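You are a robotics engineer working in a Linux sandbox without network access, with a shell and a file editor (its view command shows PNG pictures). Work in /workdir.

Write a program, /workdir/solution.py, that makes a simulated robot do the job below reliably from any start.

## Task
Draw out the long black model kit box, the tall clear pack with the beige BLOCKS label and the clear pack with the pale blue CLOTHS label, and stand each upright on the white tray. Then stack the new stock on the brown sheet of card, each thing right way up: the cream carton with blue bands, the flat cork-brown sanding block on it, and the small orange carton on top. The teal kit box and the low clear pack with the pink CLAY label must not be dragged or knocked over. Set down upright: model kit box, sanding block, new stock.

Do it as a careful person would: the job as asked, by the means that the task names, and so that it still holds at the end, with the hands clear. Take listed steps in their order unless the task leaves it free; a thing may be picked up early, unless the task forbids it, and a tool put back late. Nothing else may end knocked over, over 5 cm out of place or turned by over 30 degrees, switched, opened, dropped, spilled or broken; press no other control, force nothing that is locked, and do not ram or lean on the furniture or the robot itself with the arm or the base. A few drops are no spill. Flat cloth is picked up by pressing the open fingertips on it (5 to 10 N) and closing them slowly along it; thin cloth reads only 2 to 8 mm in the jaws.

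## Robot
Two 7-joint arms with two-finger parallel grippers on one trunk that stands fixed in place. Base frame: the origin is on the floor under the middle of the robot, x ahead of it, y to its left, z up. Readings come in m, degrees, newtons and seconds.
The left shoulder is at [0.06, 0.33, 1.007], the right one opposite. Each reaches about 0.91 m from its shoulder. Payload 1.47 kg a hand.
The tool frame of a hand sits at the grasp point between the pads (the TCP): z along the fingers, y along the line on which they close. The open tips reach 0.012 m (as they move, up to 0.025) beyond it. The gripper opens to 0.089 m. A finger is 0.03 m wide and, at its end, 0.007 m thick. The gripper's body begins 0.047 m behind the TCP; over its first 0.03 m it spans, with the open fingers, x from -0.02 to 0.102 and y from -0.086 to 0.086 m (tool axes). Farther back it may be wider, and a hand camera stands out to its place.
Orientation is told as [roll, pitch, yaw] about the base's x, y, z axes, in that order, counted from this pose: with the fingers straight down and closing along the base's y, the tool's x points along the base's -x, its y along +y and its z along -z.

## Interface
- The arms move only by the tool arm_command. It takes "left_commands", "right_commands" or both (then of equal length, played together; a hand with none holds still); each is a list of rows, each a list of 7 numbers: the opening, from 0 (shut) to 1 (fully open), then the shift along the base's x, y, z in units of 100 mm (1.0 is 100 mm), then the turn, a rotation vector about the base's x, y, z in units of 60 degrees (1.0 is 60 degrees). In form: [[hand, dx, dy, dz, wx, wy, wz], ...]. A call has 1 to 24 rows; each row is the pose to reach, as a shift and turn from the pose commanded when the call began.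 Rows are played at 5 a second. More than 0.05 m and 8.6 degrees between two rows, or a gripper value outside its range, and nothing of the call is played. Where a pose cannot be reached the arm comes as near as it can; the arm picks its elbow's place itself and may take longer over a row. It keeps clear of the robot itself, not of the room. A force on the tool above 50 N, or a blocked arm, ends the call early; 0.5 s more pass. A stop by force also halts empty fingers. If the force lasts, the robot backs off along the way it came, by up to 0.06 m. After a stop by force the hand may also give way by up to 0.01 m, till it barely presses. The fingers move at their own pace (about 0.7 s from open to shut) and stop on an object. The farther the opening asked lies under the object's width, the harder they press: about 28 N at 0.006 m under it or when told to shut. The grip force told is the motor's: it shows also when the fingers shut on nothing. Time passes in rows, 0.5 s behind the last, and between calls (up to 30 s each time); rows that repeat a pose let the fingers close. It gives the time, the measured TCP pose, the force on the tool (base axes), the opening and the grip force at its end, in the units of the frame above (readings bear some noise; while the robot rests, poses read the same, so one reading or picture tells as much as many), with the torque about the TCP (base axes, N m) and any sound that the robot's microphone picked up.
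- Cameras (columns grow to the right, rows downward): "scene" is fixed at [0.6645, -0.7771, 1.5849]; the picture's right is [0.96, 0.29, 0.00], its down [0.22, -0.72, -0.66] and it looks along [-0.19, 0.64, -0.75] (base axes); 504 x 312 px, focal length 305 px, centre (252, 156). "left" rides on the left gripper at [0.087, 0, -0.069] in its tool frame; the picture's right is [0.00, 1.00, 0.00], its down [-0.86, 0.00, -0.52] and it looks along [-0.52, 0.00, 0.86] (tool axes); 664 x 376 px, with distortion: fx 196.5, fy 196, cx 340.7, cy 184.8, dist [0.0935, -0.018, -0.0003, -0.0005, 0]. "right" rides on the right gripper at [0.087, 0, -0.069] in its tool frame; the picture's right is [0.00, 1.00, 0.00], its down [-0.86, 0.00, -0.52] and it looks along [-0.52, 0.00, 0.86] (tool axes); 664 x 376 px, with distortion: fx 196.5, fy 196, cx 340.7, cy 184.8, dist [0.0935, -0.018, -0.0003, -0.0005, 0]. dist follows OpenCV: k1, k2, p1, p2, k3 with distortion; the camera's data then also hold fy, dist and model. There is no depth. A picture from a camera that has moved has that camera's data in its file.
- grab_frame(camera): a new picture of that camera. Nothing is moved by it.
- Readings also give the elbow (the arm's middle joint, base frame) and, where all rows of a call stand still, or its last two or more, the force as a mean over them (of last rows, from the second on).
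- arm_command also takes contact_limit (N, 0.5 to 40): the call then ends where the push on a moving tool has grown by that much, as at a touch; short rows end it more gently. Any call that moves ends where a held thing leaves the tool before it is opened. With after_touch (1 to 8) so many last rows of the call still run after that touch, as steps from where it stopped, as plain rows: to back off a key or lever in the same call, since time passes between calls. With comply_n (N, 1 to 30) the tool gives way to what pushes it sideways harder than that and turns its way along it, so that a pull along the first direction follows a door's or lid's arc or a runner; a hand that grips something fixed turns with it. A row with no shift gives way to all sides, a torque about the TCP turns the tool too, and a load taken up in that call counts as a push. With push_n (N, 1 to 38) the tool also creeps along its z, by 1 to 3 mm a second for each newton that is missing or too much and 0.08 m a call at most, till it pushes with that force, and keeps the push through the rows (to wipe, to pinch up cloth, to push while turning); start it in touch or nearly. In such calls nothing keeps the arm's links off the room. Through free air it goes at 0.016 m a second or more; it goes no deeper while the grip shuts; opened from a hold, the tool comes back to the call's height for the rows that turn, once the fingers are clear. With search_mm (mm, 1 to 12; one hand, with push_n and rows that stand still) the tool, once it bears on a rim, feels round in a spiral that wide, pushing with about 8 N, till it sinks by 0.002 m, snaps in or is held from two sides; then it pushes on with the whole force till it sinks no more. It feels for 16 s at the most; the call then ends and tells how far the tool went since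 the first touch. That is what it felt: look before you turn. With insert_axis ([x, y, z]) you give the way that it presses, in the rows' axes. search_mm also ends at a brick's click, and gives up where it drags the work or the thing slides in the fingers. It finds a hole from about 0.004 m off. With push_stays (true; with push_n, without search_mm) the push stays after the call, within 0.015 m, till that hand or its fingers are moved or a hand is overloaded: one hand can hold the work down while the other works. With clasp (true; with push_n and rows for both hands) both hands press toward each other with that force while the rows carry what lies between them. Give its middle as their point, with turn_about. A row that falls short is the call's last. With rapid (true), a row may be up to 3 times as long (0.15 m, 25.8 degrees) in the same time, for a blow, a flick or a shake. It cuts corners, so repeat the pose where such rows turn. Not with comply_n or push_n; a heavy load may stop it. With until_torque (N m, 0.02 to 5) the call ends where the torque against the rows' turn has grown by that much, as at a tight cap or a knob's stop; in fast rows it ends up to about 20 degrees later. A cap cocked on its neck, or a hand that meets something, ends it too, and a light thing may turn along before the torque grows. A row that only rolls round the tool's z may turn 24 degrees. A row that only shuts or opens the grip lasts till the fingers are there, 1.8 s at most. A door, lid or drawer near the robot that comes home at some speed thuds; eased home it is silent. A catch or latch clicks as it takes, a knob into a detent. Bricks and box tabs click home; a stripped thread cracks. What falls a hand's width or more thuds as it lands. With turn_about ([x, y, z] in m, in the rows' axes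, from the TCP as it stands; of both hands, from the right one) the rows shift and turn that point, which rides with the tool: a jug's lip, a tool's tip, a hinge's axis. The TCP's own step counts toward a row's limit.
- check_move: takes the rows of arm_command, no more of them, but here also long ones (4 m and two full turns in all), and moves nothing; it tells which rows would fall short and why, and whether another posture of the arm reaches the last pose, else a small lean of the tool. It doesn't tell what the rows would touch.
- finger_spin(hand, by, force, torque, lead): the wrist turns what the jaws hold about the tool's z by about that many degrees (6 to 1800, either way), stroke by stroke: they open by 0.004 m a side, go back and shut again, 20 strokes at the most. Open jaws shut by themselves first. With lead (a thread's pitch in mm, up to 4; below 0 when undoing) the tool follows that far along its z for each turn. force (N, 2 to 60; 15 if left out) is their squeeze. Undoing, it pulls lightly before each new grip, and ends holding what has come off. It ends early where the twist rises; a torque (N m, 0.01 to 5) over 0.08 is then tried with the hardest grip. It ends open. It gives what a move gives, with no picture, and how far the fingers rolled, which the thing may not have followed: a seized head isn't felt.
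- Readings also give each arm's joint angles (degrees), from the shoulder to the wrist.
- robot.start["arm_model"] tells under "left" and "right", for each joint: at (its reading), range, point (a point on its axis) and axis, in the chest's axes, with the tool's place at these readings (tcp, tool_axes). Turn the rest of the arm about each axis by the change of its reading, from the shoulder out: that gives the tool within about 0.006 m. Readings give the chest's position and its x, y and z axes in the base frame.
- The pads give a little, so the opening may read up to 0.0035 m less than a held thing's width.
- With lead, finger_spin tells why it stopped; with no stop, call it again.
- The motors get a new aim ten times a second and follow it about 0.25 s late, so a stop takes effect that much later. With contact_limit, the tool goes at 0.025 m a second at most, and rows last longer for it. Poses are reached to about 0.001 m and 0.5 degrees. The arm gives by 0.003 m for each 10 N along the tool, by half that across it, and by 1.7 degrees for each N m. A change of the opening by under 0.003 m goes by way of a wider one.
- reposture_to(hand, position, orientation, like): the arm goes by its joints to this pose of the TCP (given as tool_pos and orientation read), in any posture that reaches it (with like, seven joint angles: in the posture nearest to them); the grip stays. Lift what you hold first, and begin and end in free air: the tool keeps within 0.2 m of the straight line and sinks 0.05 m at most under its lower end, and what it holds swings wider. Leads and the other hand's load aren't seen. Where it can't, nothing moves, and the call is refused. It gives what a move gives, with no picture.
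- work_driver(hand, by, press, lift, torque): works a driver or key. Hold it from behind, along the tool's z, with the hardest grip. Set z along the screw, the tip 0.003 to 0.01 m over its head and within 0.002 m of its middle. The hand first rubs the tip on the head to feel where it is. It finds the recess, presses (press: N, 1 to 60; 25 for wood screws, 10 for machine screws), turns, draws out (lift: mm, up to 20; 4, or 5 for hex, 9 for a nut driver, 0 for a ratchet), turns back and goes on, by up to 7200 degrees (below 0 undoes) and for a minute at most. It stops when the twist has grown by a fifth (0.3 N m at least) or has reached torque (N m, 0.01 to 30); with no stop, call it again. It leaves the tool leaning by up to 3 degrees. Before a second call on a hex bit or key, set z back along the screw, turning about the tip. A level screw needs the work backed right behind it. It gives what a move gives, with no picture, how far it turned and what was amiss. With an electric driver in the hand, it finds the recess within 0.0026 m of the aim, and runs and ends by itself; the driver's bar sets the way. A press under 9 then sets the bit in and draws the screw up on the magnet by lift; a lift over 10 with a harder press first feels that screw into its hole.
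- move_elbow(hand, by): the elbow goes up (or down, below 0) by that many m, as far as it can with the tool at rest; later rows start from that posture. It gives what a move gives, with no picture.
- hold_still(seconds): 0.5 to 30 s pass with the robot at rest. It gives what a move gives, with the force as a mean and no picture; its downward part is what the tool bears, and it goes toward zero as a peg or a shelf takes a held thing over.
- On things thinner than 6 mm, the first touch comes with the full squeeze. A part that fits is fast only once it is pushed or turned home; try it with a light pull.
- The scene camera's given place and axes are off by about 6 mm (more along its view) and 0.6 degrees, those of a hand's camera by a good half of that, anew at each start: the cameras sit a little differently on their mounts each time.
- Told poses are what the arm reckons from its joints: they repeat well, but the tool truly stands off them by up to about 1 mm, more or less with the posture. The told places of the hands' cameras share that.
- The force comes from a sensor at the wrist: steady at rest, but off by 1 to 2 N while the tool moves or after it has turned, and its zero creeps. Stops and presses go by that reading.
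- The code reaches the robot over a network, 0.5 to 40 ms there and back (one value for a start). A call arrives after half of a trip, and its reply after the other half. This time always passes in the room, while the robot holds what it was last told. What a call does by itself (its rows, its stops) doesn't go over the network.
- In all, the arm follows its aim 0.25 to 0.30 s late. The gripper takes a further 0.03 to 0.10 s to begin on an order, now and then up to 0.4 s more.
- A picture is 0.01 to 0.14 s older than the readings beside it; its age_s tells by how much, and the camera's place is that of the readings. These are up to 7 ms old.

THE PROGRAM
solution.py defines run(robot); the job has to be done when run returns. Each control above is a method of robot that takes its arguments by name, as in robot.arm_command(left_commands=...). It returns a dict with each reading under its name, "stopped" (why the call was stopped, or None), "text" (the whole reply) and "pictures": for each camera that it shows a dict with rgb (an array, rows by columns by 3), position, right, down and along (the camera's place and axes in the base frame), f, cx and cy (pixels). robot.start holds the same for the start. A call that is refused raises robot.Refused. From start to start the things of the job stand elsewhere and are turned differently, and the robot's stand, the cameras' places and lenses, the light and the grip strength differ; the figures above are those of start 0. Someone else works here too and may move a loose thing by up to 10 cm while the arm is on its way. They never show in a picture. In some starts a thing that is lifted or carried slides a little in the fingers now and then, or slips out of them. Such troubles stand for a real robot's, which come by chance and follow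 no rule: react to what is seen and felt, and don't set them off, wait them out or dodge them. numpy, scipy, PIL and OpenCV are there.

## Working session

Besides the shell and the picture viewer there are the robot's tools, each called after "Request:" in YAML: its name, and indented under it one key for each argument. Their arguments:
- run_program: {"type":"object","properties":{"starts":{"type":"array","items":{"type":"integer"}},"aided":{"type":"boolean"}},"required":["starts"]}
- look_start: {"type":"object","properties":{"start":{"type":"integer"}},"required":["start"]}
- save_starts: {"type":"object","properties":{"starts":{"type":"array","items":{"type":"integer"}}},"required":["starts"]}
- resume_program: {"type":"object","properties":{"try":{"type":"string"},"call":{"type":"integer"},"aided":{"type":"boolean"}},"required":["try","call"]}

Start 0 reads:
t: 0.0
left_tool_pos: [0.37, 0.1276, 1.0712]
left_orientation: [0.0, 0.0, 0.0]
left_ft_force: [0.0, 0.0, 0.0]
left_ft_torque: [0.0, 0.0, 0.0]
left_finger_gap: 0.0887
left_finger_force: 0.0
left_joint angles: [59.2, -22.9, -21.1, 120.6, -8.1, 81.0, -139.1]
left_elbow: [0.041, 0.399, 1.296]
right_tool_pos: [0.3577, -0.1594, 1.1184]
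right_orientation: [0.0, 0.0, 0.0]
right_ft_force: [0.0, 0.0, 0.0]
right_ft_torque: [0.0, 0.0, 0.0]
right_finger_gap: 0.0887
right_finger_force: 0.1
right_joint angles: [64.7, -28.7, -25.1, 115.9, -11.8, 90.4, -137.7]
right_elbow: [0.0381, -0.4291, 1.2868]
chest position: [-0.0001, 0.0001, 1.0071]
chest axes: [[1.0, 0.0, 0.0], [0.0, 1.0, 0.0], [0.0, 0.0, 1.0]]
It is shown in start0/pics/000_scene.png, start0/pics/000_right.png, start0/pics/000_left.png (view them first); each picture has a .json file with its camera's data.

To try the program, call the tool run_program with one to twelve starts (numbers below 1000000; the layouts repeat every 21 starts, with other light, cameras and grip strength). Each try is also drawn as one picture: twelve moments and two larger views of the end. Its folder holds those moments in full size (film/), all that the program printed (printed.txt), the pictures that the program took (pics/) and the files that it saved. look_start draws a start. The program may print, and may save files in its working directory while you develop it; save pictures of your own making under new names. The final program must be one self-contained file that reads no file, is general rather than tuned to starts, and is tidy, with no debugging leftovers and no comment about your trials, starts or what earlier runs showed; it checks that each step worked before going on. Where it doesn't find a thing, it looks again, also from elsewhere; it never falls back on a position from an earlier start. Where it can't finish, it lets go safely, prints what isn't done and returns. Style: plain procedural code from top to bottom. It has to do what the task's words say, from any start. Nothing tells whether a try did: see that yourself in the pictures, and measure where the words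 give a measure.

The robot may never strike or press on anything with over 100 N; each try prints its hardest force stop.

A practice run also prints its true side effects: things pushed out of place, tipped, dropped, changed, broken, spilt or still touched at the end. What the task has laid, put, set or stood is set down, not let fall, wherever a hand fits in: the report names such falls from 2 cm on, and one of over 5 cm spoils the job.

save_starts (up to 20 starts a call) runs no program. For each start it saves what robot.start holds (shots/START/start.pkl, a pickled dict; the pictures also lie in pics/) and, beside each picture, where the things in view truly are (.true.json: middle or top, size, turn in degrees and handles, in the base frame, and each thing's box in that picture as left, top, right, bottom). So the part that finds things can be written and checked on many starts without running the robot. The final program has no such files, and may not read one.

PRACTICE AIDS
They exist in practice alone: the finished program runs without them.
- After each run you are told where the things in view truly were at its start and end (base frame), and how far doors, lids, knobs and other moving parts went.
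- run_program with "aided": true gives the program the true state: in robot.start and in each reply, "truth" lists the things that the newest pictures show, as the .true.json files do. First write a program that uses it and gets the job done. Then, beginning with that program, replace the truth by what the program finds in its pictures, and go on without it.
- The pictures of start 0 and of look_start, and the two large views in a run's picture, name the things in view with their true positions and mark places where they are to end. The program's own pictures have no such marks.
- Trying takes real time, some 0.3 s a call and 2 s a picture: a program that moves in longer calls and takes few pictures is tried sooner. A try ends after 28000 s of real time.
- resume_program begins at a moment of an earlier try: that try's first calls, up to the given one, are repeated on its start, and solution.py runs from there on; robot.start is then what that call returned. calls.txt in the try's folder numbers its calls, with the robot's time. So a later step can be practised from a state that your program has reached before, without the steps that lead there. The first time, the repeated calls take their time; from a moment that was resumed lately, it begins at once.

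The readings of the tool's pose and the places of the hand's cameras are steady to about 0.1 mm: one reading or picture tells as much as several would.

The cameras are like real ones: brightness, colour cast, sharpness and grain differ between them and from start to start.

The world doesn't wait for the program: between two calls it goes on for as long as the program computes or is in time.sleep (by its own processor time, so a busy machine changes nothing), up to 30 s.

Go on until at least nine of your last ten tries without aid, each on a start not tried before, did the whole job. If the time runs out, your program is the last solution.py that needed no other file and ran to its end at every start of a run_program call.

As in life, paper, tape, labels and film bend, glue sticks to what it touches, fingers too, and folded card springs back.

```bash
cd /workdir; ls -laR . | head -50; cat start0/pics/*.json; nproc; free -g; python3 -c "import cv2, scipy, numpy; print(cv2.__version__, scipy.__version__, numpy.__version__)"; pip list 2>/dev/null
```

```text
.:
total 16
drwxr-xr-x  4 agent agent 4096 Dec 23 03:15 .
drwxr-xr-x 22 root  root  4096 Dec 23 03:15 ..
drwxr-xr-x  2 agent agent 4096 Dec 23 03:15 pics
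drwxr-xr-x  3 agent agent 4096 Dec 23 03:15 start0

./pics:
total 8
drwxr-xr-x 2 agent agent 4096 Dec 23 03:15 .
drwxr-xr-x 4 agent agent 4096 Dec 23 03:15 ..

./start0:
total 12
drwxr-xr-x 3 agent agent 4096 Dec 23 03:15 .
drwxr-xr-x 4 agent agent 4096 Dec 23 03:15 ..
drwxr-xr-x 2 agent agent 4096 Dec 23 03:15 pics

./start0/pics:
total 960
drwxr-xr-x 2 agent agent   4096 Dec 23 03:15 .
drwxr-xr-x 3 agent agent   4096 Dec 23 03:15 ..
-rw-r--r-- 1 agent agent    274 Jan  1  1970 000_left.json
-rw-r--r-- 1 agent agent 325669 Jan  1  1970 000_left.png
-rw-r--r-- 1 agent agent    276 Jan  1  1970 000_right.json
-rw-r--r-- 1 agent agent 358776 Jan  1  1970 000_right.png
-rw-r--r-- 1 agent agent    197 Jan  1  1970 000_scene.json
-rw-r--r-- 1 agent agent 271742 Jan  1  1970 000_scene.png
{"position": [0.2844, 0.1275, 1.1412], "right": [0.0005, 1.0, 0.0009], "down": [0.8563, -0.0009, 0.5164], "along": [0.5164, 0.0005, -0.8563], "f": 196.5, "cx": 340.7, "cy": 184.8, "fy": 196.0, "dist": [0.0935, -0.018, -0.0003, -0.0005, 0], "model": "radial", "age_s": 0.028}{"position": [0.2713, -0.1607, 1.1878], "right": [-0.0001, 1.0, 0.0011], "down": [0.8565, -0.0004, 0.5162], "along": [0.5162, 0.0009, -0.8565], "f": 196.5, "cx": 340.7, "cy": 184.8, "fy": 196.0, "dist": [0.0935, -0.018, -0.0003, -0.0005, 0], "model": "radial", "age_s": 0.047}{"position": [0.6645, -0.7771, 1.5849], "right": [0.9573, 0.289, 0.0], "down": [0.2161, -0.7159, -0.6639], "along": [-0.1918, 0.6356, -0.7478], "f": 304.9, "cx": 252.0, "cy": 156.0, "age_s": 0.095}2
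               total        used        free      shared  buff/cache   available
Mem:               3           0           3           0           0           3
Swap:              0           0           0
4.12.0 1.16.1 2.3.5
```

View /workdir/start0/pics/000_scene.png

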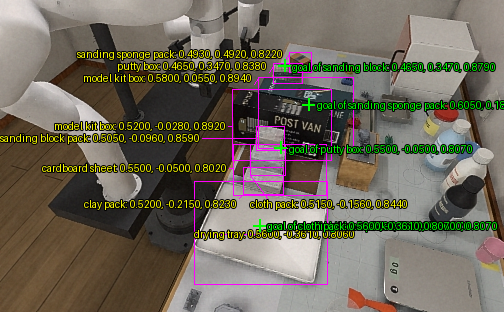

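View /workdir/start0/pics/000_right.png

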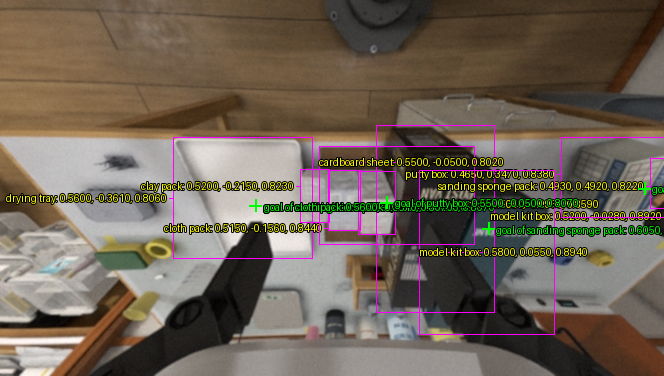

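View /workdir/start0/pics/000_left.png

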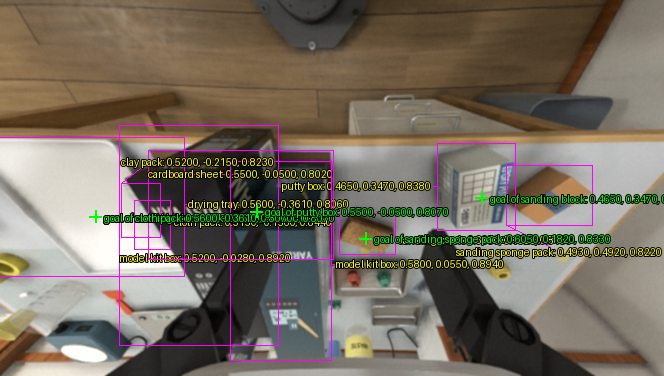

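Request:
save_starts:
  starts: [0,1,2,3,4,5,6,7,8,9,10,11,12,13,14,15,16,17,18,19]

```text
shots/0: start.pkl, pics/000_scene.true.json, pics/000_right.true.json, pics/000_left.true.json
shots/1: start.pkl, pics/000_scene.true.json, pics/000_right.true.json, pics/000_left.true.json
shots/2: start.pkl, pics/000_scene.true.json, pics/000_right.true.json, pics/000_left.true.json
shots/3: start.pkl, pics/000_scene.true.json, pics/000_right.true.json, pics/000_left.true.json
shots/4: start.pkl, pics/000_scene.true.json, pics/000_right.true.json, pics/000_left.true.json
shots/5: start.pkl, pics/000_scene.true.json, pics/000_right.true.json, pics/000_left.true.json
shots/6: start.pkl, pics/000_scene.true.json, pics/000_right.true.json, pics/000_left.true.json
shots/7: start.pkl, pics/000_scene.true.json, pics/000_right.true.json, pics/000_left.true.json
shots/8: start.pkl, pics/000_scene.true.json, pics/000_right.true.json, pics/000_left.true.json
shots/9: start.pkl, pics/000_scene.true.json, pics/000_right.true.json, pics/000_left.true.json
shots/10: start.pkl, pics/000_scene.true.json, pics/000_right.true.json, pics/000_left.true.json
shots/11: start.pkl, pics/000_scene.true.json, pics/000_right.true.json, pics/000_left.true.json
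shots/12: start.pkl, pics/000_scene.true.json, pics/000_right.true.json, pics/000_left.true.json
shots/13: start.pkl, pics/000_scene.true.json, pics/000_right.true.json, pics/000_left.true.json
shots/14: start.pkl, pics/000_scene.true.json, pics/000_right.true.json, pics/000_left.true.json
shots/15: start.pkl, pics/000_scene.true.json, pics/000_right.true.json, pics/000_left.true.json
shots/16: start.pkl, pics/000_scene.true.json, pics/000_right.true.json, pics/000_left.true.json
shots/17: start.pkl, pics/000_scene.true.json, pics/000_right.true.json, pics/000_left.true.json
shots/18: start.pkl, pics/000_scene.true.json, pics/000_right.true.json, pics/000_left.true.json
shots/19: start.pkl, pics/000_scene.true.json, pics/000_right.true.json, pics/000_left.true.json
```

Request:
save_starts:
  starts: [20,21,22,23,24,25,26,27,28,29,30,31,32,33,34,35,36,37,38,39]

```text
shots/20: start.pkl, pics/000_scene.true.json, pics/000_right.true.json, pics/000_left.true.json
shots/21: start.pkl, pics/000_scene.true.json, pics/000_right.true.json, pics/000_left.true.json
shots/22: start.pkl, pics/000_scene.true.json, pics/000_right.true.json, pics/000_left.true.json
shots/23: start.pkl, pics/000_scene.true.json, pics/000_right.true.json, pics/000_left.true.json
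shots/24: start.pkl, pics/000_scene.true.json, pics/000_right.true.json, pics/000_left.true.json
shots/25: start.pkl, pics/000_scene.true.json, pics/000_right.true.json, pics/000_left.true.json
shots/26: start.pkl, pics/000_scene.true.json, pics/000_right.true.json, pics/000_left.true.json
shots/27: start.pkl, pics/000_scene.true.json, pics/000_right.true.json, pics/000_left.true.json
shots/28: start.pkl, pics/000_scene.true.json, pics/000_right.true.json, pics/000_left.true.json
shots/29: start.pkl, pics/000_scene.true.json, pics/000_right.true.json, pics/000_left.true.json
shots/30: start.pkl, pics/000_scene.true.json, pics/000_right.true.json, pics/000_left.true.json
shots/31: start.pkl, pics/000_scene.true.json, pics/000_right.true.json, pics/000_left.true.json
shots/32: start.pkl, pics/000_scene.true.json, pics/000_right.true.json, pics/000_left.true.json
shots/33: start.pkl, pics/000_scene.true.json, pics/000_right.true.json, pics/000_left.true.json
shots/34: start.pkl, pics/000_scene.true.json, pics/000_right.true.json, pics/000_left.true.json
shots/35: start.pkl, pics/000_scene.true.json, pics/000_right.true.json, pics/000_left.true.json
shots/36: start.pkl, pics/000_scene.true.json, pics/000_right.true.json, pics/000_left.true.json
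shots/37: start.pkl, pics/000_scene.true.json, pics/000_right.true.json, pics/000_left.true.json
shots/38: start.pkl, pics/000_scene.true.json, pics/000_right.true.json, pics/000_left.true.json
shots/39: start.pkl, pics/000_scene.true.json, pics/000_right.true.json, pics/000_left.true.json
```

```bash
cd /workdir; ls shots/0/pics; cat shots/0/pics/000_scene.true.json; echo; cat shots/0/pics/000_left.true.json; python3 -c "
import pickle
d=pickle.load(open('shots/0/start.pkl','rb'))
for k,v in d.items():
    if k=='pictures':
        for c,p in v.items(): print(c,{a:(b if a!='rgb' else b.shape) for a,b in p.items()})
    else: print(k,repr(v))
"
```

```text
000_left.json
000_left.png
000_left.true.json
000_right.json
000_right.png
000_right.true.json
000_scene.json
000_scene.png
000_scene.true.json
{"time_s": 0.0, "things": [{"name": "model kit box", "centre": [0.52, -0.028, 0.892], "size": [0.076, 0.3, 0.176], "yaw": -90.0, "tilt": 0, "foot_top_z": [0.804, 0.98], "box": [232, 89, 331, 160]}, {"name": "drying tray", "centre": [0.56, -0.361, 0.806], "size": [0.33, 0.235, 0.013], "yaw": 0.0, "tilt": 0, "foot_top_z": [0.8, 0.813], "box": [194, 181, 327, 284]}, {"name": "sanding block pack", "centre": [0.505, -0.096, 0.859], "size": [0.055, 0.08, 0.11], "yaw": -90.0, "tilt": 0, "foot_top_z": [0.804, 0.914], "box": [256, 126, 284, 150]}, {"name": "cloth pack", "centre": [0.515, -0.156, 0.844], "size": [0.06, 0.1, 0.08], "yaw": -90.0, "tilt": 0, "foot_top_z": [0.804, 0.884], "box": [250, 144, 285, 175]}, {"name": "putty box", "centre": [0.465, 0.347, 0.838], "size": [0.115, 0.07, 0.076], "yaw": 14.0, "tilt": 0, "foot_top_z": [0.8, 0.876], "box": [273, 63, 302, 83]}, {"name": "cardboard sheet", "centre": [0.55, -0.05, 0.802], "size": [0.275, 0.31, 0.004], "yaw": 0.0, "tilt": 0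, "foot_top_z": [0.8, 0.804], "box": [233, 144, 326, 195]}, {"name": "sanding block", "centre": [0.605, 0.182, 0.815], "size": [0.11, 0.062, 0.03], "yaw": 67.0, "tilt": 0, "foot_top_z": [0.8, 0.83]}, {"name": "sanding sponge pack", "centre": [0.493, 0.492, 0.822], "size": [0.057, 0.085, 0.045], "yaw": -123.0, "tilt": 0, "foot_top_z": [0.8, 0.845], "box": [289, 52, 311, 72]}, {"name": "model kit box", "centre": [0.58, 0.055, 0.894], "size": [0.084, 0.3, 0.181], "yaw": -90.0, "tilt": 0, "foot_top_z": [0.804, 0.985], "box": [258, 77, 353, 148]}, {"name": "clay pack", "centre": [0.52, -0.215, 0.823], "size": [0.115, 0.05, 0.04], "yaw": 0.0, "tilt": 7, "foot_top_z": [0.8, 0.846], "box": [243, 167, 283, 194]}]}
{"time_s": 0.0, "things": [{"name": "model kit box", "centre": [0.52, -0.028, 0.892], "size": [0.076, 0.3, 0.176], "yaw": -90.0, "tilt": 0, "foot_top_z": [0.804, 0.98], "box": [119, 125, 278, 345]}, {"name": "drying tray", "centre": [0.56, -0.361, 0.806], "size": [0.33, 0.235, 0.013], "yaw": 0.0, "tilt": 0, "foot_top_z": [0.8, 0.813], "box": [-18, 137, 184, 276]}, {"name": "sanding block pack", "centre": [0.505, -0.096, 0.859], "size": [0.055, 0.08, 0.11], "yaw": -90.0, "tilt": 0, "foot_top_z": [0.804, 0.914]}, {"name": "cloth pack", "centre": [0.515, -0.156, 0.844], "size": [0.06, 0.1, 0.08], "yaw": -90.0, "tilt": 0, "foot_top_z": [0.804, 0.884], "box": [134, 200, 170, 249]}, {"name": "putty box", "centre": [0.465, 0.347, 0.838], "size": [0.115, 0.07, 0.076], "yaw": 14.0, "tilt": 0, "foot_top_z": [0.8, 0.876], "box": [437, 143, 515, 230]}, {"name": "cardboard sheet", "centre": [0.55, -0.05, 0.802], "size": [0.275, 0.31, 0.004], "yaw": 0.0, "tilt": 0, "foot_top_z": [0.8, 0.804], "box": [148, 150, 333, 259]}, {"name": "sanding block", "centre": [0.605, 0.182, 0.815], "size":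 [0.11, 0.062, 0.03], "yaw": 67.0, "tilt": 0, "foot_top_z": [0.8, 0.83], "box": [339, 213, 395, 254]}, {"name": "sanding sponge pack", "centre": [0.493, 0.492, 0.822], "size": [0.057, 0.085, 0.045], "yaw": -123.0, "tilt": 0, "foot_top_z": [0.8, 0.845], "box": [506, 165, 592, 225]}, {"name": "model kit box", "centre": [0.58, 0.055, 0.894], "size": [0.084, 0.3, 0.181], "yaw": -90.0, "tilt": 0, "foot_top_z": [0.804, 0.985], "box": [230, 161, 331, 360]}, {"name": "clay pack", "centre": [0.52, -0.215, 0.823], "size": [0.115, 0.05, 0.04], "yaw": 0.0, "tilt": 7, "foot_top_z": [0.8, 0.846], "box": [121, 183, 160, 237]}]}stopped None
text 't: 0.0\nleft_tool_pos: [0.37, 0.1276, 1.0712]\nleft_orientation: [0.0, 0.0, 0.0]\nleft_ft_force: [0.0, 0.0, 0.0]\nleft_ft_torque: [0.0, 0.0, 0.0]\nleft_finger_gap: 0.0887\nleft_finger_force: 0.0\nleft_joint angles: [59.2, -22.9, -21.1, 120.6, -8.1, 81.0, -139.1]\nleft_elbow: [0.041, 0.399, 1.296]\nright_tool_pos: [0.3577, -0.1594, 1.1184]\nright_orientation: [0.0, 0.0, 0.0]\nright_ft_force: [0.0, 0.0, 0.0]\nright_ft_torque: [0.0, 0.0, 0.0]\nright_finger_gap: 0.0887\nright_finger_force: 0.1\nright_joint angles: [64.7, -28.7, -25.1, 115.9, -11.8, 90.4, -137.7]\nright_elbow: [0.0381, -0.4291, 1.2868]\nchest position: [-0.0001, 0.0001, 1.0071]\nchest axes: [[1.0, 0.0, 0.0], [0.0, 1.0, 0.0], [0.0, 0.0, 1.0]]'
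t 0.0
left_tool_pos [0.37, 0.1276, 1.0712]
left_orientation [0.0, 0.0, 0.0]
left_ft_force [0.0, 0.0, 0.0]
left_ft_torque [0.0, 0.0, 0.0]
left_finger_gap 0.0887
left_finger_force 0.0
left_joint angles [59.2, -22.9, -21.1, 120.6, -8.1, 81.0, -139.1]
left_elbow [0.041, 0.399, 1.296]
right_tool_pos [0.3577, -0.1594, 1.1184]
right_orientation [0.0, 0.0, 0.0]
right_ft_force [0.0, 0.0, 0.0]
right_ft_torque [0.0, 0.0, 0.0]
right_finger_gap 0.0887
right_finger_force 0.1
right_joint angles [64.7, -28.7, -25.1, 115.9, -11.8, 90.4, -137.7]
right_elbow [0.0381, -0.4291, 1.2868]
chest position [-0.0001, 0.0001, 1.0071]
chest axes [[1.0, 0.0, 0.0], [0.0, 1.0, 0.0], [0.0, 0.0, 1.0]]
scene {'position': array([ 0.6645, -0.7771,  1.5849]), 'right': array([0.9573, 0.289 , 0.    ]), 'down': array([ 0.2161, -0.7159, -0.6639]), 'along': array([-0.1918,  0.6356, -0.7478]), 'f': 304.9, 'cx': 252.0, 'cy': 156.0, 'age_s': 0.095, 'rgb': (312, 504, 3)}
right {'position': array([ 0.2713, -0.1607,  1.1878]), 'right': array([-1.0e-04,  1.0e+00,  1.1e-03]), 'down': array([ 8.565e-01, -4.000e-04,  5.162e-01]), 'along': array([ 0.5162,  0.0009, -0.8565]), 'f': 196.5, 'cx': 340.7, 'cy': 184.8, 'fy': 196.0, 'dist': array([ 0.0935, -0.018 , -0.0003, -0.0005,  0.    ]), 'model': 'radial', 'age_s': 0.047, 'rgb': (376, 664, 3)}
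left {'position': array([0.2844, 0.1275, 1.1412]), 'right': array([5.e-04, 1.e+00, 9.e-04]), 'down': array([ 0.8563, -0.0009,  0.5164]), 'along': array([ 5.164e-01,  5.000e-04, -8.563e-01]), 'f': 196.5, 'cx': 340.7, 'cy': 184.8, 'fy': 196.0, 'dist': array([ 0.0935, -0.018 , -0.0003, -0.0005,  0.    ]), 'model': 'radial', 'age_s': 0.028, 'rgb': (376, 664, 3)}
arm_model {'left': {'at': [59.23, -22.91, -21.08, 120.62, -8.14, 80.98, -139.07], 'range': [[-175.0, 175.0], [-116.0, 118.0], [-175.0, 175.0], [-3.0, 181.0], [-175.0, 175.0], [-95.0, 178.0], [-175.0, 175.0]], 'point': [[0.06, 0.33, 0.0], [0.06, 0.33, 0.0], [0.0016, 0.428, 0.2699], [0.041, 0.3989, 0.289], [0.3127, 0.1776, 0.3111], [0.3127, 0.1776, 0.3111], [0.3701, 0.1277, 0.2141]], 'axis': [[0.0, 0.0, -1.0], [0.8592, 0.5116, 0.0], [0.1992, -0.3345, -0.9211], [0.6322, 0.7621, -0.14], [-0.7458, 0.6475, 0.1565], [0.6555, 0.7552, -0.0002], [0.0, 0.0003, 1.0]], 'slides': [False, False, False, False, False, False, False], 'tcp': [0.3701, 0.1277, 0.0643], 'tool_axes': [[-1.0, 0.0006, 0.0], [0.0006, 1.0, -0.0003], [0.0, -0.0003, -1.0]]}, 'right': {'at': [64.74, -28.68, -25.11, 115.93, -11.76, 90.41, -137.71], 'range': [[-175.0, 175.0], [-116.0, 118.0], [-175.0, 175.0], [-3.0, 181.0], [-175.0, 175.0], [-95.0, 178.0], [-175.0, 175.0]], 'point': [[0.06, -0.33, 0.0], [0.06, -0.33, 0.0], [0.0, -0.4571, 0.2571], [0.0379, -0.4289, 0.2799], [0.3015, -0.2105, 0.3582], [0.3015, -0.2105, 0.3582], [0.3577, -0.1594, 0.2612]], 'axis': [[0.0, 0.0, 1.0], [-0.9043, 0.4268, 0.0], [-0.2048, -0.4339, 0.8774], [-0.6599, 0.7232, 0.2037], [0.7397, 0.6729, 0.0071], [-0.673, 0.7397, -0.0002], [0.0001, -0.0002, -1.0]], 'slides': [False, False, False, False, False, False, False], 'tcp': [0.3577, -0.1594, 0.1114], 'tool_axes': [[-1.0, 0.0, -0.0001], [0.0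, 1.0, -0.0002], [0.0001, -0.0002, -1.0]]}}
```

```bash
cd /workdir; mkdir -p dev v; cat > dev/list.py <<'E'
import json,pickle
import numpy as np
def truth(s):
    out={}
    for c in ['scene','left','right']:
        for t in json.load(open(f'/workdir/shots/{s}/pics/000_{c}.true.json'))['things']:
            out[(t['name'],tuple(t['centre']))]=t
    return list(out.values())
if __name__=='__main__':
    T={s:truth(s) for s in range(23)}
    names=sorted({t['name'] for s in T for t in T[s]})
    for n in names:
        print(n)
        for s in T:
            for t in T[s]:
                if t['name']==n: print(' ',s,*t['centre'],'|',*t['size'],'|',t['yaw'],t['tilt'],*t['foot_top_z'])
E
python3 dev/list.py
python3 -c "
import pickle,cv2,numpy as np
d=pickle.load(open('shots/0/start.pkl','rb'))
im=[cv2.resize(d['pictures'][c]['rgb'],None,fx=f,fy=f,interpolation=cv2.INTER_CUBIC)[:,:,::-1] for c,f in (('scene',3),('left',2),('right',2))]
cv2.imwrite('v/a.png',im[0]);cv2.imwrite('v/b.png',np.vstack(im[1:]))
"
```

```text
cardboard sheet
  0 0.55 -0.05 0.802 | 0.275 0.31 0.004 | 0.0 0 0.8 0.804
  1 0.55 0.0 0.802 | 0.275 0.31 0.004 | 0.0 0 0.8 0.804
  2 0.5 -0.05 0.802 | 0.275 0.31 0.004 | 0.0 0 0.8 0.804
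  3 0.55 0.0 0.802 | 0.275 0.31 0.004 | 0.0 0 0.8 0.804
  4 0.5 0.0 0.802 | 0.275 0.31 0.004 | 0.0 0 0.8 0.804
  5 0.5 -0.05 0.802 | 0.275 0.31 0.004 | 0.0 0 0.8 0.804
  6 0.55 0.05 0.802 | 0.275 0.31 0.004 | 0.0 0 0.8 0.804
  7 0.6 -0.05 0.802 | 0.275 0.31 0.004 | 0.0 0 0.8 0.804
  8 0.5 -0.05 0.802 | 0.275 0.31 0.004 | 0.0 0 0.8 0.804
  9 0.55 -0.05 0.802 | 0.275 0.31 0.004 | 0.0 0 0.8 0.804
  10 0.5 0.0 0.802 | 0.275 0.31 0.004 | 0.0 0 0.8 0.804
  11 0.6 -0.05 0.802 | 0.275 0.31 0.004 | 0.0 0 0.8 0.804
  12 0.55 0.0 0.802 | 0.275 0.31 0.004 | 0.0 0 0.8 0.804
  13 0.5 -0.05 0.802 | 0.275 0.31 0.004 | 0.0 0 0.8 0.804
  14 0.6 0.05 0.802 | 0.275 0.31 0.004 | 0.0 0 0.8 0.804
  15 0.5 0.0 0.802 | 0.275 0.31 0.004 | 0.0 0 0.8 0.804
  16 0.55 0.0 0.802 | 0.275 0.31 0.004 | 0.0 0 0.8 0.804
  17 0.55 0.0 0.802 | 0.275 0.31 0.004 | 0.0 0 0.8 0.804
  18 0.6 0.0 0.802 | 0.275 0.31 0.004 | 0.0 0 0.8 0.804
  19 0.5 0.05 0.802 | 0.275 0.31 0.004 | 0.0 0 0.8 0.804
  20 0.55 -0.05 0.802 | 0.275 0.31 0.004 | 0.0 0 0.8 0.804
  21 0.55 -0.05 0.802 | 0.275 0.31 0.004 | 0.0 0 0.8 0.804
  22 0.55 0.0 0.802 | 0.275 0.31 0.004 | 0.0 0 0.8 0.804
clay pack
  0 0.52 -0.215 0.823 | 0.115 0.05 0.04 | 0.0 7 0.8 0.846
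  1 0.52 -0.166 0.823 | 0.115 0.05 0.04 | 0.0 7 0.8 0.846
  2 0.47 -0.215 0.823 | 0.115 0.05 0.04 | 0.0 7 0.8 0.846
  3 0.52 -0.165 0.823 | 0.115 0.05 0.04 | 0.0 7 0.8 0.846
  4 0.47 -0.164 0.823 | 0.115 0.05 0.04 | 1.0 7 0.8 0.846
  5 0.47 -0.215 0.823 | 0.115 0.05 0.04 | 0.0 7 0.8 0.846
  6 0.52 -0.115 0.823 | 0.115 0.05 0.04 | 0.0 7 0.8 0.846
  7 0.57 -0.216 0.823 | 0.115 0.05 0.04 | 0.0 7 0.8 0.846
  8 0.47 -0.215 0.823 | 0.115 0.05 0.04 | 0.0 7 0.8 0.846
  9 0.52 -0.215 0.823 | 0.115 0.05 0.04 | 0.0 7 0.8 0.846
  10 0.47 -0.165 0.823 | 0.115 0.05 0.04 | 0.0 7 0.8 0.846
  11 0.57 -0.215 0.823 | 0.115 0.05 0.04 | 0.0 7 0.8 0.846
  12 0.52 -0.165 0.823 | 0.115 0.05 0.04 | 0.0 7 0.8 0.846
  13 0.47 -0.215 0.823 | 0.115 0.05 0.04 | 0.0 7 0.8 0.846
  14 0.57 -0.115 0.823 | 0.115 0.05 0.04 | 0.0 7 0.8 0.846
  15 0.47 -0.165 0.823 | 0.115 0.05 0.04 | 0.0 7 0.8 0.846
  16 0.52 -0.166 0.823 | 0.115 0.05 0.04 | 0.0 7 0.8 0.846
  17 0.52 -0.165 0.823 | 0.115 0.05 0.04 | 0.0 7 0.8 0.846
  18 0.57 -0.165 0.823 | 0.115 0.05 0.04 | 0.0 7 0.8 0.846
  19 0.47 -0.118 0.823 | 0.115 0.05 0.04 | 0.0 6 0.8 0.845
  20 0.52 -0.215 0.823 | 0.115 0.05 0.04 | 0.0 7 0.8 0.846
  21 0.52 -0.215 0.823 | 0.115 0.05 0.04 | 0.0 7 0.8 0.846
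  22 0.52 -0.166 0.823 | 0.115 0.05 0.04 | 0.0 7 0.8 0.846
cloth pack
  0 0.515 -0.156 0.844 | 0.06 0.1 0.08 | -90.0 0 0.804 0.884
  1 0.612 -0.083 0.844 | 0.06 0.1 0.08 | 0.0 0 0.804 0.884
  2 0.465 -0.156 0.844 | 0.06 0.1 0.08 | -90.0 0 0.804 0.884
  3 0.515 -0.106 0.844 | 0.06 0.1 0.08 | -90.0 0 0.804 0.884
  4 0.577 -0.08 0.844 | 0.06 0.1 0.08 | -84.0 0 0.804 0.884
  5 0.465 -0.156 0.844 | 0.06 0.1 0.08 | -90.0 0 0.804 0.884
  6 0.515 -0.056 0.844 | 0.06 0.1 0.08 | -90.0 0 0.804 0.884
  7 0.565 -0.156 0.844 | 0.06 0.1 0.08 | -90.0 0 0.804 0.884
  8 0.465 -0.156 0.844 | 0.06 0.1 0.08 | -90.0 0 0.804 0.884
  9 0.515 -0.156 0.844 | 0.06 0.1 0.08 | -90.0 0 0.804 0.884
  10 0.465 -0.106 0.844 | 0.06 0.1 0.08 | -90.0 0 0.804 0.884
  11 0.565 -0.156 0.844 | 0.06 0.1 0.08 | -90.0 0 0.804 0.884
  12 0.515 -0.106 0.844 | 0.06 0.1 0.08 | -90.0 0 0.804 0.884
  13 0.465 -0.156 0.844 | 0.06 0.1 0.08 | -90.0 0 0.804 0.884
  14 0.565 -0.056 0.844 | 0.06 0.1 0.08 | -90.0 0 0.804 0.884
  15 0.465 -0.106 0.844 | 0.06 0.1 0.08 | -90.0 0 0.804 0.884
  16 0.472 -0.073 0.844 | 0.06 0.1 0.08 | -79.0 0 0.804 0.884
  17 0.515 -0.106 0.844 | 0.06 0.1 0.08 | -90.0 0 0.804 0.884
  18 0.565 -0.106 0.844 | 0.06 0.1 0.08 | -90.0 0 0.804 0.884
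  19 0.465 -0.056 0.844 | 0.06 0.1 0.08 | -90.0 0 0.804 0.884
  20 0.515 -0.156 0.844 | 0.06 0.1 0.08 | -90.0 0 0.804 0.884
  21 0.515 -0.156 0.844 | 0.06 0.1 0.08 | -90.0 0 0.804 0.884
  22 0.612 -0.083 0.844 | 0.06 0.1 0.08 | 0.0 0 0.804 0.884
cockpit print
  2 0.74 -0.08 0.918 | 0.042 0.044 0.031 | -90.0 0 0.902 0.933
  3 0.79 -0.03 0.918 | 0.042 0.044 0.031 | -90.0 0 0.902 0.933
  4 0.74 -0.03 0.918 | 0.042 0.044 0.031 | -90.0 0 0.902 0.933
  5 0.74 -0.08 0.918 | 0.042 0.044 0.031 | -90.0 0 0.902 0.933
  9 0.79 -0.08 0.918 | 0.042 0.044 0.031 | -90.0 0 0.902 0.933
  10 0.74 -0.03 0.918 | 0.042 0.044 0.031 | -90.0 0 0.902 0.933
  12 0.79 -0.03 0.918 | 0.042 0.044 0.031 | -90.0 0 0.902 0.933
  13 0.74 -0.08 0.918 | 0.042 0.044 0.031 | -90.0 0 0.902 0.933
  15 0.74 -0.03 0.918 | 0.042 0.044 0.031 | -90.0 0 0.902 0.933
  16 0.79 -0.03 0.918 | 0.042 0.044 0.031 | -90.0 0 0.902 0.933
  19 0.74 0.02 0.918 | 0.042 0.044 0.031 | -90.0 0 0.902 0.933
  21 0.79 -0.08 0.918 | 0.042 0.044 0.031 | -90.0 0 0.902 0.933
  22 0.79 -0.03 0.918 | 0.042 0.044 0.031 | -90.0 0 0.902 0.933
drying tray
  0 0.56 -0.361 0.806 | 0.33 0.235 0.013 | 0.0 0 0.8 0.813
  1 0.56 -0.311 0.806 | 0.33 0.235 0.013 | 0.0 0 0.8 0.813
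  2 0.51 -0.361 0.806 | 0.33 0.235 0.013 | 0.0 0 0.8 0.813
  3 0.56 -0.311 0.806 | 0.33 0.235 0.013 | 0.0 0 0.8 0.813
  4 0.51 -0.311 0.806 | 0.33 0.235 0.013 | 0.0 0 0.8 0.813
  5 0.51 -0.361 0.806 | 0.33 0.235 0.013 | 0.0 0 0.8 0.813
  6 0.56 -0.261 0.806 | 0.33 0.235 0.013 | 0.0 0 0.8 0.813
  7 0.61 -0.361 0.806 | 0.33 0.235 0.013 | 0.0 0 0.8 0.813
  8 0.51 -0.361 0.806 | 0.33 0.235 0.013 | 0.0 0 0.8 0.813
  9 0.56 -0.361 0.806 | 0.33 0.235 0.013 | 0.0 0 0.8 0.813
  10 0.51 -0.311 0.806 | 0.33 0.235 0.013 | 0.0 0 0.8 0.813
  11 0.61 -0.361 0.806 | 0.33 0.235 0.013 | 0.0 0 0.8 0.813
  12 0.56 -0.311 0.806 | 0.33 0.235 0.013 | 0.0 0 0.8 0.813
  13 0.51 -0.361 0.806 | 0.33 0.235 0.013 | 0.0 0 0.8 0.813
  14 0.61 -0.261 0.806 | 0.33 0.235 0.013 | 0.0 0 0.8 0.813
  15 0.51 -0.311 0.806 | 0.33 0.235 0.013 | 0.0 0 0.8 0.813
  16 0.56 -0.311 0.806 | 0.33 0.235 0.013 | 0.0 0 0.8 0.813
  17 0.56 -0.311 0.806 | 0.33 0.235 0.013 | 0.0 0 0.8 0.813
  18 0.61 -0.311 0.806 | 0.33 0.235 0.013 | 0.0 0 0.8 0.813
  19 0.51 -0.261 0.806 | 0.33 0.235 0.013 | 0.0 0 0.8 0.813
  20 0.56 -0.361 0.806 | 0.33 0.235 0.013 | 0.0 0 0.8 0.813
  21 0.56 -0.361 0.806 | 0.33 0.235 0.013 | 0.0 0 0.8 0.813
  22 0.56 -0.311 0.806 | 0.33 0.235 0.013 | 0.0 0 0.8 0.813
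loaded build plate
  3 0.79 0.0 0.856 | 0.132 0.08 0.092 | -90.0 0 0.81 0.902
  4 0.74 0.0 0.856 | 0.132 0.08 0.092 | -90.0 0 0.81 0.902
  8 0.74 -0.05 0.856 | 0.132 0.08 0.092 | -90.0 0 0.81 0.902
  9 0.79 -0.05 0.856 | 0.132 0.08 0.092 | -90.0 0 0.81 0.902
  13 0.74 -0.05 0.856 | 0.132 0.08 0.092 | -90.0 0 0.81 0.902
  15 0.74 0.0 0.856 | 0.132 0.08 0.092 | -90.0 0 0.81 0.902
  19 0.74 0.05 0.856 | 0.132 0.08 0.092 | -90.0 0 0.81 0.902
  22 0.79 0.0 0.856 | 0.132 0.08 0.092 | -90.0 0 0.81 0.902
model kit box
  0 0.52 -0.028 0.892 | 0.076 0.3 0.176 | -90.0 0 0.804 0.98
  0 0.58 0.055 0.894 | 0.084 0.3 0.181 | -90.0 0 0.804 0.985
  1 0.52 0.022 0.892 | 0.076 0.3 0.176 | -90.0 0 0.804 0.98
  1 0.58 0.105 0.894 | 0.084 0.3 0.181 | -90.0 0 0.804 0.985
  2 0.47 -0.028 0.892 | 0.076 0.3 0.176 | -90.0 0 0.804 0.98
  2 0.53 0.055 0.894 | 0.084 0.3 0.181 | -90.0 0 0.804 0.985
  3 0.52 0.022 0.892 | 0.076 0.3 0.176 | -90.0 0 0.804 0.98
  3 0.58 0.105 0.894 | 0.084 0.3 0.181 | -90.0 0 0.804 0.985
  4 0.47 0.022 0.892 | 0.076 0.3 0.176 | -90.0 0 0.804 0.98
  4 0.53 0.105 0.894 | 0.084 0.3 0.181 | -90.0 0 0.804 0.985
  5 0.47 -0.028 0.892 | 0.076 0.3 0.176 | -90.0 0 0.804 0.98
  5 0.53 0.055 0.894 | 0.084 0.3 0.181 | -90.0 0 0.804 0.985
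  6 0.52 0.072 0.892 | 0.076 0.3 0.176 | -90.0 0 0.804 0.98
  6 0.58 0.155 0.894 | 0.084 0.3 0.181 | -90.0 0 0.804 0.985
  7 0.57 -0.028 0.892 | 0.076 0.3 0.176 | -90.0 0 0.804 0.98
  7 0.63 0.055 0.894 | 0.084 0.3 0.181 | -90.0 0 0.804 0.985
  8 0.47 -0.028 0.892 | 0.076 0.3 0.176 | -90.0 0 0.804 0.98
  8 0.53 0.055 0.894 | 0.084 0.3 0.181 | -90.0 0 0.804 0.985
  9 0.52 -0.028 0.892 | 0.076 0.3 0.176 | -90.0 0 0.804 0.98
  9 0.58 0.055 0.894 | 0.084 0.3 0.181 | -90.0 0 0.804 0.985
  10 0.47 0.022 0.892 | 0.076 0.3 0.176 | -90.0 0 0.804 0.98
  10 0.53 0.105 0.894 | 0.084 0.3 0.181 | -90.0 0 0.804 0.985
  11 0.57 -0.028 0.892 | 0.076 0.3 0.176 | -90.0 0 0.804 0.98
  11 0.63 0.055 0.894 | 0.084 0.3 0.181 | -90.0 0 0.804 0.985
  12 0.52 0.022 0.892 | 0.076 0.3 0.176 | -90.0 0 0.804 0.98
  12 0.58 0.105 0.894 | 0.084 0.3 0.181 | -90.0 0 0.804 0.985
  13 0.47 -0.028 0.892 | 0.076 0.3 0.176 | -90.0 0 0.804 0.98
  13 0.53 0.055 0.894 | 0.084 0.3 0.181 | -90.0 0 0.804 0.985
  14 0.57 0.072 0.892 | 0.076 0.3 0.176 | -90.0 0 0.804 0.98
  14 0.63 0.155 0.894 | 0.084 0.3 0.181 | -90.0 0 0.804 0.985
  15 0.47 0.022 0.892 | 0.076 0.3 0.176 | -90.0 0 0.804 0.98
  15 0.53 0.105 0.894 | 0.084 0.3 0.181 | -90.0 0 0.804 0.985
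  16 0.52 0.022 0.892 | 0.076 0.3 0.176 | -90.0 0 0.804 0.98
  16 0.58 0.105 0.894 | 0.084 0.3 0.181 | -90.0 0 0.804 0.985
  17 0.52 0.022 0.892 | 0.076 0.3 0.176 | -90.0 0 0.804 0.98
  17 0.58 0.105 0.894 | 0.084 0.3 0.181 | -90.0 0 0.804 0.985
  18 0.57 0.022 0.892 | 0.076 0.3 0.176 | -90.0 0 0.804 0.98
  18 0.63 0.105 0.894 | 0.084 0.3 0.181 | -90.0 0 0.804 0.985
  19 0.47 0.072 0.892 | 0.076 0.3 0.176 | -90.0 0 0.804 0.98
  19 0.53 0.155 0.894 | 0.084 0.3 0.181 | -90.0 0 0.804 0.985
  20 0.52 -0.028 0.892 | 0.076 0.3 0.176 | -90.0 0 0.804 0.98
  20 0.58 0.055 0.894 | 0.084 0.3 0.181 | -90.0 0 0.804 0.985
  21 0.52 -0.028 0.892 | 0.076 0.3 0.176 | -90.0 0 0.804 0.98
  21 0.58 0.055 0.894 | 0.084 0.3 0.181 | -90.0 0 0.804 0.985
  22 0.52 0.022 0.892 | 0.076 0.3 0.176 | -90.0 0 0.804 0.98
  22 0.58 0.105 0.894 | 0.084 0.3 0.181 | -90.0 0 0.804 0.985
printed cockpit
  5 0.72 0.16 0.814 | 0.03 0.048 0.022 | -70.0 0 0.803 0.825
  5 0.67 0.42 0.812 | 0.032 0.053 0.024 | -90.0 0 0.8 0.824
  8 0.72 0.16 0.814 | 0.03 0.048 0.022 | -70.0 0 0.803 0.825
  8 0.67 0.42 0.812 | 0.032 0.053 0.024 | -90.0 0 0.8 0.824
  9 0.77 0.16 0.814 | 0.03 0.048 0.022 | -70.0 0 0.803 0.825
  15 0.72 0.21 0.814 | 0.03 0.048 0.022 | -70.0 0 0.803 0.825
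  16 0.72 0.47 0.812 | 0.032 0.053 0.024 | -90.0 0 0.8 0.824
  16 0.77 0.21 0.814 | 0.03 0.048 0.022 | -70.0 0 0.803 0.825
  17 0.77 0.21 0.814 | 0.03 0.048 0.022 | -70.0 0 0.803 0.825
  19 0.72 0.26 0.814 | 0.03 0.048 0.022 | -70.0 0 0.803 0.825
printed turret
  5 0.72 0.24 0.817 | 0.038 0.037 0.029 | -70.0 0 0.803 0.832
  8 0.72 0.24 0.817 | 0.038 0.037 0.029 | -70.0 0 0.803 0.832
  9 0.77 0.24 0.817 | 0.038 0.037 0.029 | -70.0 0 0.803 0.832
  15 0.72 0.29 0.817 | 0.038 0.037 0.029 | -70.0 0 0.803 0.832
  16 0.77 0.29 0.817 | 0.038 0.037 0.029 | -70.0 0 0.803 0.832
  17 0.77 0.29 0.817 | 0.038 0.037 0.029 | -70.0 0 0.803 0.832
  19 0.72 0.34 0.817 | 0.038 0.037 0.029 | -70.0 0 0.803 0.832
putty box
  0 0.465 0.347 0.838 | 0.115 0.07 0.076 | 14.0 0 0.8 0.876
  1 0.545 0.29 0.838 | 0.115 0.07 0.076 | -89.0 0 0.8 0.876
  2 0.532 0.433 0.838 | 0.115 0.07 0.076 | -67.0 0 0.8 0.876
  3 0.572 0.265 0.838 | 0.115 0.07 0.076 | -22.0 0 0.8 0.876
  4 0.54 0.23 0.838 | 0.115 0.07 0.076 | 161.0 0 0.8 0.876
  5 0.463 0.446 0.838 | 0.115 0.07 0.076 | 45.0 0 0.8 0.876
  6 0.617 0.262 0.838 | 0.115 0.07 0.076 | 170.0 0 0.8 0.876
  7 0.48 0.214 0.838 | 0.115 0.07 0.076 | 87.0 0 0.8 0.876
  8 0.377 0.21 0.838 | 0.115 0.07 0.076 | -95.0 0 0.8 0.876
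  9 0.461 0.197 0.838 | 0.115 0.07 0.076 | -40.0 0 0.8 0.876
  10 0.437 0.28 0.838 | 0.115 0.07 0.076 | -58.0 0 0.8 0.876
  11 0.537 0.184 0.838 | 0.115 0.07 0.076 | 11.0 0 0.8 0.876
  12 0.492 0.284 0.838 | 0.115 0.07 0.076 | 175.0 0 0.8 0.876
  13 0.399 0.196 0.838 | 0.115 0.07 0.076 | -102.0 0 0.8 0.876
  14 0.525 0.511 0.838 | 0.115 0.07 0.076 | -11.0 0 0.8 0.876
  15 0.465 0.392 0.838 | 0.115 0.07 0.076 | -172.0 0 0.8 0.876
  16 0.448 0.354 0.838 | 0.115 0.07 0.076 | -147.0 0 0.8 0.876
  17 0.532 0.257 0.838 | 0.115 0.07 0.076 | 85.0 0 0.8 0.876
  18 0.487 0.254 0.838 | 0.115 0.07 0.076 | -9.0 0 0.8 0.876
  19 0.481 0.531 0.838 | 0.115 0.07 0.076 | -173.0 0 0.8 0.876
  20 0.613 0.342 0.838 | 0.115 0.07 0.076 | 34.0 0 0.8 0.876
  21 0.465 0.347 0.838 | 0.115 0.07 0.076 | 14.0 0 0.8 0.876
  22 0.545 0.29 0.838 | 0.115 0.07 0.076 | -89.0 0 0.8 0.876
sanding block
  0 0.605 0.182 0.815 | 0.11 0.062 0.03 | 67.0 0 0.8 0.83
  1 0.643 0.267 0.815 | 0.11 0.062 0.03 | -88.0 0 0.8 0.83
  2 0.544 0.175 0.815 | 0.11 0.062 0.03 | 8.0 0 0.8 0.83
  3 0.627 0.402 0.815 | 0.11 0.062 0.03 | 80.0 0 0.8 0.83
  4 0.557 0.406 0.815 | 0.11 0.062 0.03 | 49.0 0 0.8 0.83
  5 0.576 0.336 0.815 | 0.11 0.062 0.03 | 1.0 0 0.8 0.83
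  6 0.617 0.432 0.815 | 0.11 0.062 0.03 | 35.0 0 0.8 0.83
  7 0.618 0.207 0.815 | 0.11 0.062 0.03 | 167.0 0 0.8 0.83
  8 0.554 0.189 0.815 | 0.11 0.062 0.03 | -10.0 0 0.8 0.83
  9 0.628 0.191 0.815 | 0.11 0.062 0.03 | 98.0 0 0.8 0.83
  10 0.558 0.241 0.815 | 0.11 0.062 0.03 | -84.0 0 0.8 0.83
  11 0.684 0.274 0.815 | 0.11 0.062 0.03 | 67.0 0 0.8 0.83
  12 0.624 0.375 0.815 | 0.11 0.062 0.03 | 125.0 0 0.8 0.83
  13 0.57 0.283 0.815 | 0.11 0.062 0.03 | 3.0 0 0.8 0.83
  14 0.67 0.256 0.815 | 0.11 0.062 0.03 | -5.0 0 0.8 0.83
  15 0.563 0.213 0.815 | 0.11 0.062 0.03 | -165.0 0 0.8 0.83
  16 0.617 0.311 0.815 | 0.11 0.062 0.03 | -122.0 0 0.8 0.83
  17 0.638 0.23 0.815 | 0.11 0.062 0.03 | -67.0 0 0.8 0.83
  18 0.672 0.379 0.815 | 0.11 0.062 0.03 | 21.0 0 0.8 0.83
  19 0.516 0.332 0.815 | 0.11 0.062 0.03 | 150.0 0 0.8 0.83
  20 0.61 0.19 0.815 | 0.11 0.062 0.03 | -131.0 0 0.8 0.83
  21 0.605 0.182 0.815 | 0.11 0.062 0.03 | 66.0 0 0.8 0.83
  22 0.643 0.267 0.815 | 0.11 0.062 0.03 | -88.0 0 0.8 0.83
sanding block pack
  0 0.505 -0.096 0.859 | 0.055 0.08 0.11 | -90.0 0 0.804 0.914
  1 0.484 -0.08 0.859 | 0.055 0.08 0.11 | 71.0 0 0.804 0.914
  2 0.455 -0.096 0.859 | 0.055 0.08 0.11 | -90.0 0 0.804 0.914
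  3 0.505 -0.046 0.859 | 0.055 0.08 0.11 | -90.0 0 0.804 0.914
  4 0.455 -0.046 0.859 | 0.055 0.08 0.11 | -90.0 0 0.804 0.914
  5 0.455 -0.096 0.859 | 0.055 0.08 0.11 | -90.0 0 0.804 0.914
  6 0.505 0.004 0.859 | 0.055 0.08 0.11 | -90.0 0 0.804 0.914
  7 0.692 -0.155 0.859 | 0.055 0.08 0.11 | -134.0 0 0.804 0.914
  8 0.455 -0.096 0.859 | 0.055 0.08 0.11 | -90.0 0 0.804 0.914
  9 0.505 -0.096 0.859 | 0.055 0.08 0.11 | -90.0 0 0.804 0.914
  10 0.455 -0.046 0.859 | 0.055 0.08 0.11 | -90.0 0 0.804 0.914
  11 0.555 -0.096 0.859 | 0.055 0.08 0.11 | -90.0 0 0.804 0.914
  12 0.505 -0.046 0.859 | 0.055 0.08 0.11 | -90.0 0 0.804 0.914
  13 0.455 -0.096 0.859 | 0.055 0.08 0.11 | -90.0 0 0.804 0.914
  14 0.555 0.004 0.859 | 0.055 0.08 0.11 | -90.0 0 0.804 0.914
  15 0.455 -0.046 0.859 | 0.055 0.08 0.11 | -90.0 0 0.804 0.914
  16 0.653 -0.095 0.859 | 0.055 0.08 0.11 | -11.0 0 0.804 0.914
  17 0.505 -0.046 0.859 | 0.055 0.08 0.11 | -90.0 0 0.804 0.914
  18 0.555 -0.046 0.859 | 0.055 0.08 0.11 | -90.0 0 0.804 0.914
  19 0.592 -0.049 0.859 | 0.055 0.08 0.11 | -90.0 0 0.804 0.914
  20 0.505 -0.096 0.859 | 0.055 0.08 0.11 | -90.0 0 0.804 0.914
  21 0.505 -0.096 0.859 | 0.055 0.08 0.11 | -90.0 0 0.804 0.914
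  22 0.484 -0.08 0.859 | 0.055 0.08 0.11 | 71.0 0 0.804 0.914
sanding sponge pack
  0 0.493 0.492 0.822 | 0.057 0.085 0.045 | -123.0 0 0.8 0.845
  1 0.506 0.495 0.822 | 0.057 0.085 0.045 | 168.0 0 0.8 0.845
  2 0.42 0.235 0.822 | 0.057 0.085 0.045 | 29.0 0 0.8 0.845
  3 0.441 0.385 0.822 | 0.057 0.085 0.045 | 34.0 0 0.8 0.845
  4 0.483 0.572 0.822 | 0.057 0.085 0.045 | 176.0 0 0.8 0.845
  5 0.465 0.218 0.822 | 0.057 0.085 0.045 | 11.0 0 0.8 0.845
  6 0.578 0.572 0.822 | 0.057 0.085 0.045 | -98.0 0 0.8 0.845
  7 0.564 0.465 0.822 | 0.057 0.085 0.045 | 70.0 0 0.8 0.845
  8 0.432 0.406 0.822 | 0.057 0.085 0.045 | 25.0 0 0.8 0.845
  9 0.514 0.403 0.822 | 0.057 0.085 0.045 | 123.0 0 0.8 0.845
  10 0.463 0.434 0.822 | 0.057 0.085 0.045 | -33.0 0 0.8 0.845
  11 0.59 0.469 0.822 | 0.057 0.085 0.045 | 121.0 0 0.8 0.845
  12 0.504 0.447 0.822 | 0.057 0.085 0.045 | 37.0 0 0.8 0.845
  13 0.42 0.499 0.822 | 0.057 0.085 0.045 | -136.0 0 0.8 0.845
  14 0.664 0.627 0.822 | 0.057 0.085 0.045 | -112.0 0 0.8 0.845
  15 0.443 0.484 0.822 | 0.057 0.085 0.045 | 103.0 0 0.8 0.845
  16 0.431 0.545 0.822 | 0.057 0.085 0.045 | 31.0 0 0.8 0.845
  17 0.472 0.523 0.822 | 0.057 0.085 0.045 | -59.0 0 0.8 0.845
  18 0.486 0.401 0.822 | 0.057 0.085 0.045 | -29.0 0 0.8 0.845
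  19 0.39 0.283 0.822 | 0.057 0.085 0.045 | 7.0 0 0.8 0.845
  20 0.562 0.524 0.822 | 0.057 0.085 0.045 | -10.0 0 0.8 0.845
  21 0.493 0.492 0.822 | 0.057 0.085 0.045 | -123.0 0 0.8 0.845
  22 0.506 0.495 0.822 | 0.057 0.085 0.045 | 168.0 0 0.8 0.845
steel parts tray
  5 0.72 0.2 0.81 | 0.192 0.132 0.02 | -88.0 0 0.8 0.82
  8 0.72 0.2 0.81 | 0.192 0.132 0.02 | -88.0 0 0.8 0.82
  9 0.77 0.2 0.81 | 0.192 0.132 0.02 | -88.0 0 0.8 0.82
  15 0.72 0.25 0.81 | 0.192 0.132 0.02 | -88.0 0 0.8 0.82
  16 0.77 0.25 0.81 | 0.192 0.132 0.02 | -88.0 0 0.8 0.82
  17 0.77 0.25 0.81 | 0.192 0.132 0.02 | -88.0 0 0.8 0.82
  19 0.72 0.3 0.81 | 0.192 0.132 0.02 | -88.0 0 0.8 0.82
support raft
  7 0.5 -0.6 0.812 | 0.05 0.028 0.024 | -90.0 0 0.8 0.824
  16 0.81 0.4 0.808 | 0.05 0.028 0.017 | -25.0 0 0.8 0.817
turret print
  3 0.79 0.032 0.921 | 0.042 0.044 0.037 | -90.0 0 0.902 0.939
  4 0.74 0.032 0.921 | 0.042 0.044 0.037 | -90.0 0 0.902 0.939
  5 0.74 -0.018 0.921 | 0.042 0.044 0.037 | -90.0 0 0.902 0.939
  8 0.74 -0.018 0.921 | 0.042 0.044 0.037 | -90.0 0 0.902 0.939
  9 0.79 -0.018 0.921 | 0.042 0.044 0.037 | -90.0 0 0.902 0.939
  13 0.74 -0.018 0.921 | 0.042 0.044 0.037 | -90.0 0 0.902 0.939
  15 0.74 0.032 0.921 | 0.042 0.044 0.037 | -90.0 0 0.902 0.939
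  17 0.79 0.032 0.921 | 0.042 0.044 0.037 | -90.0 0 0.902 0.939
  19 0.74 0.082 0.921 | 0.042 0.044 0.037 | -90.0 0 0.902 0.939
  22 0.79 0.032 0.921 | 0.042 0.044 0.037 | -90.0 0 0.902 0.939
```

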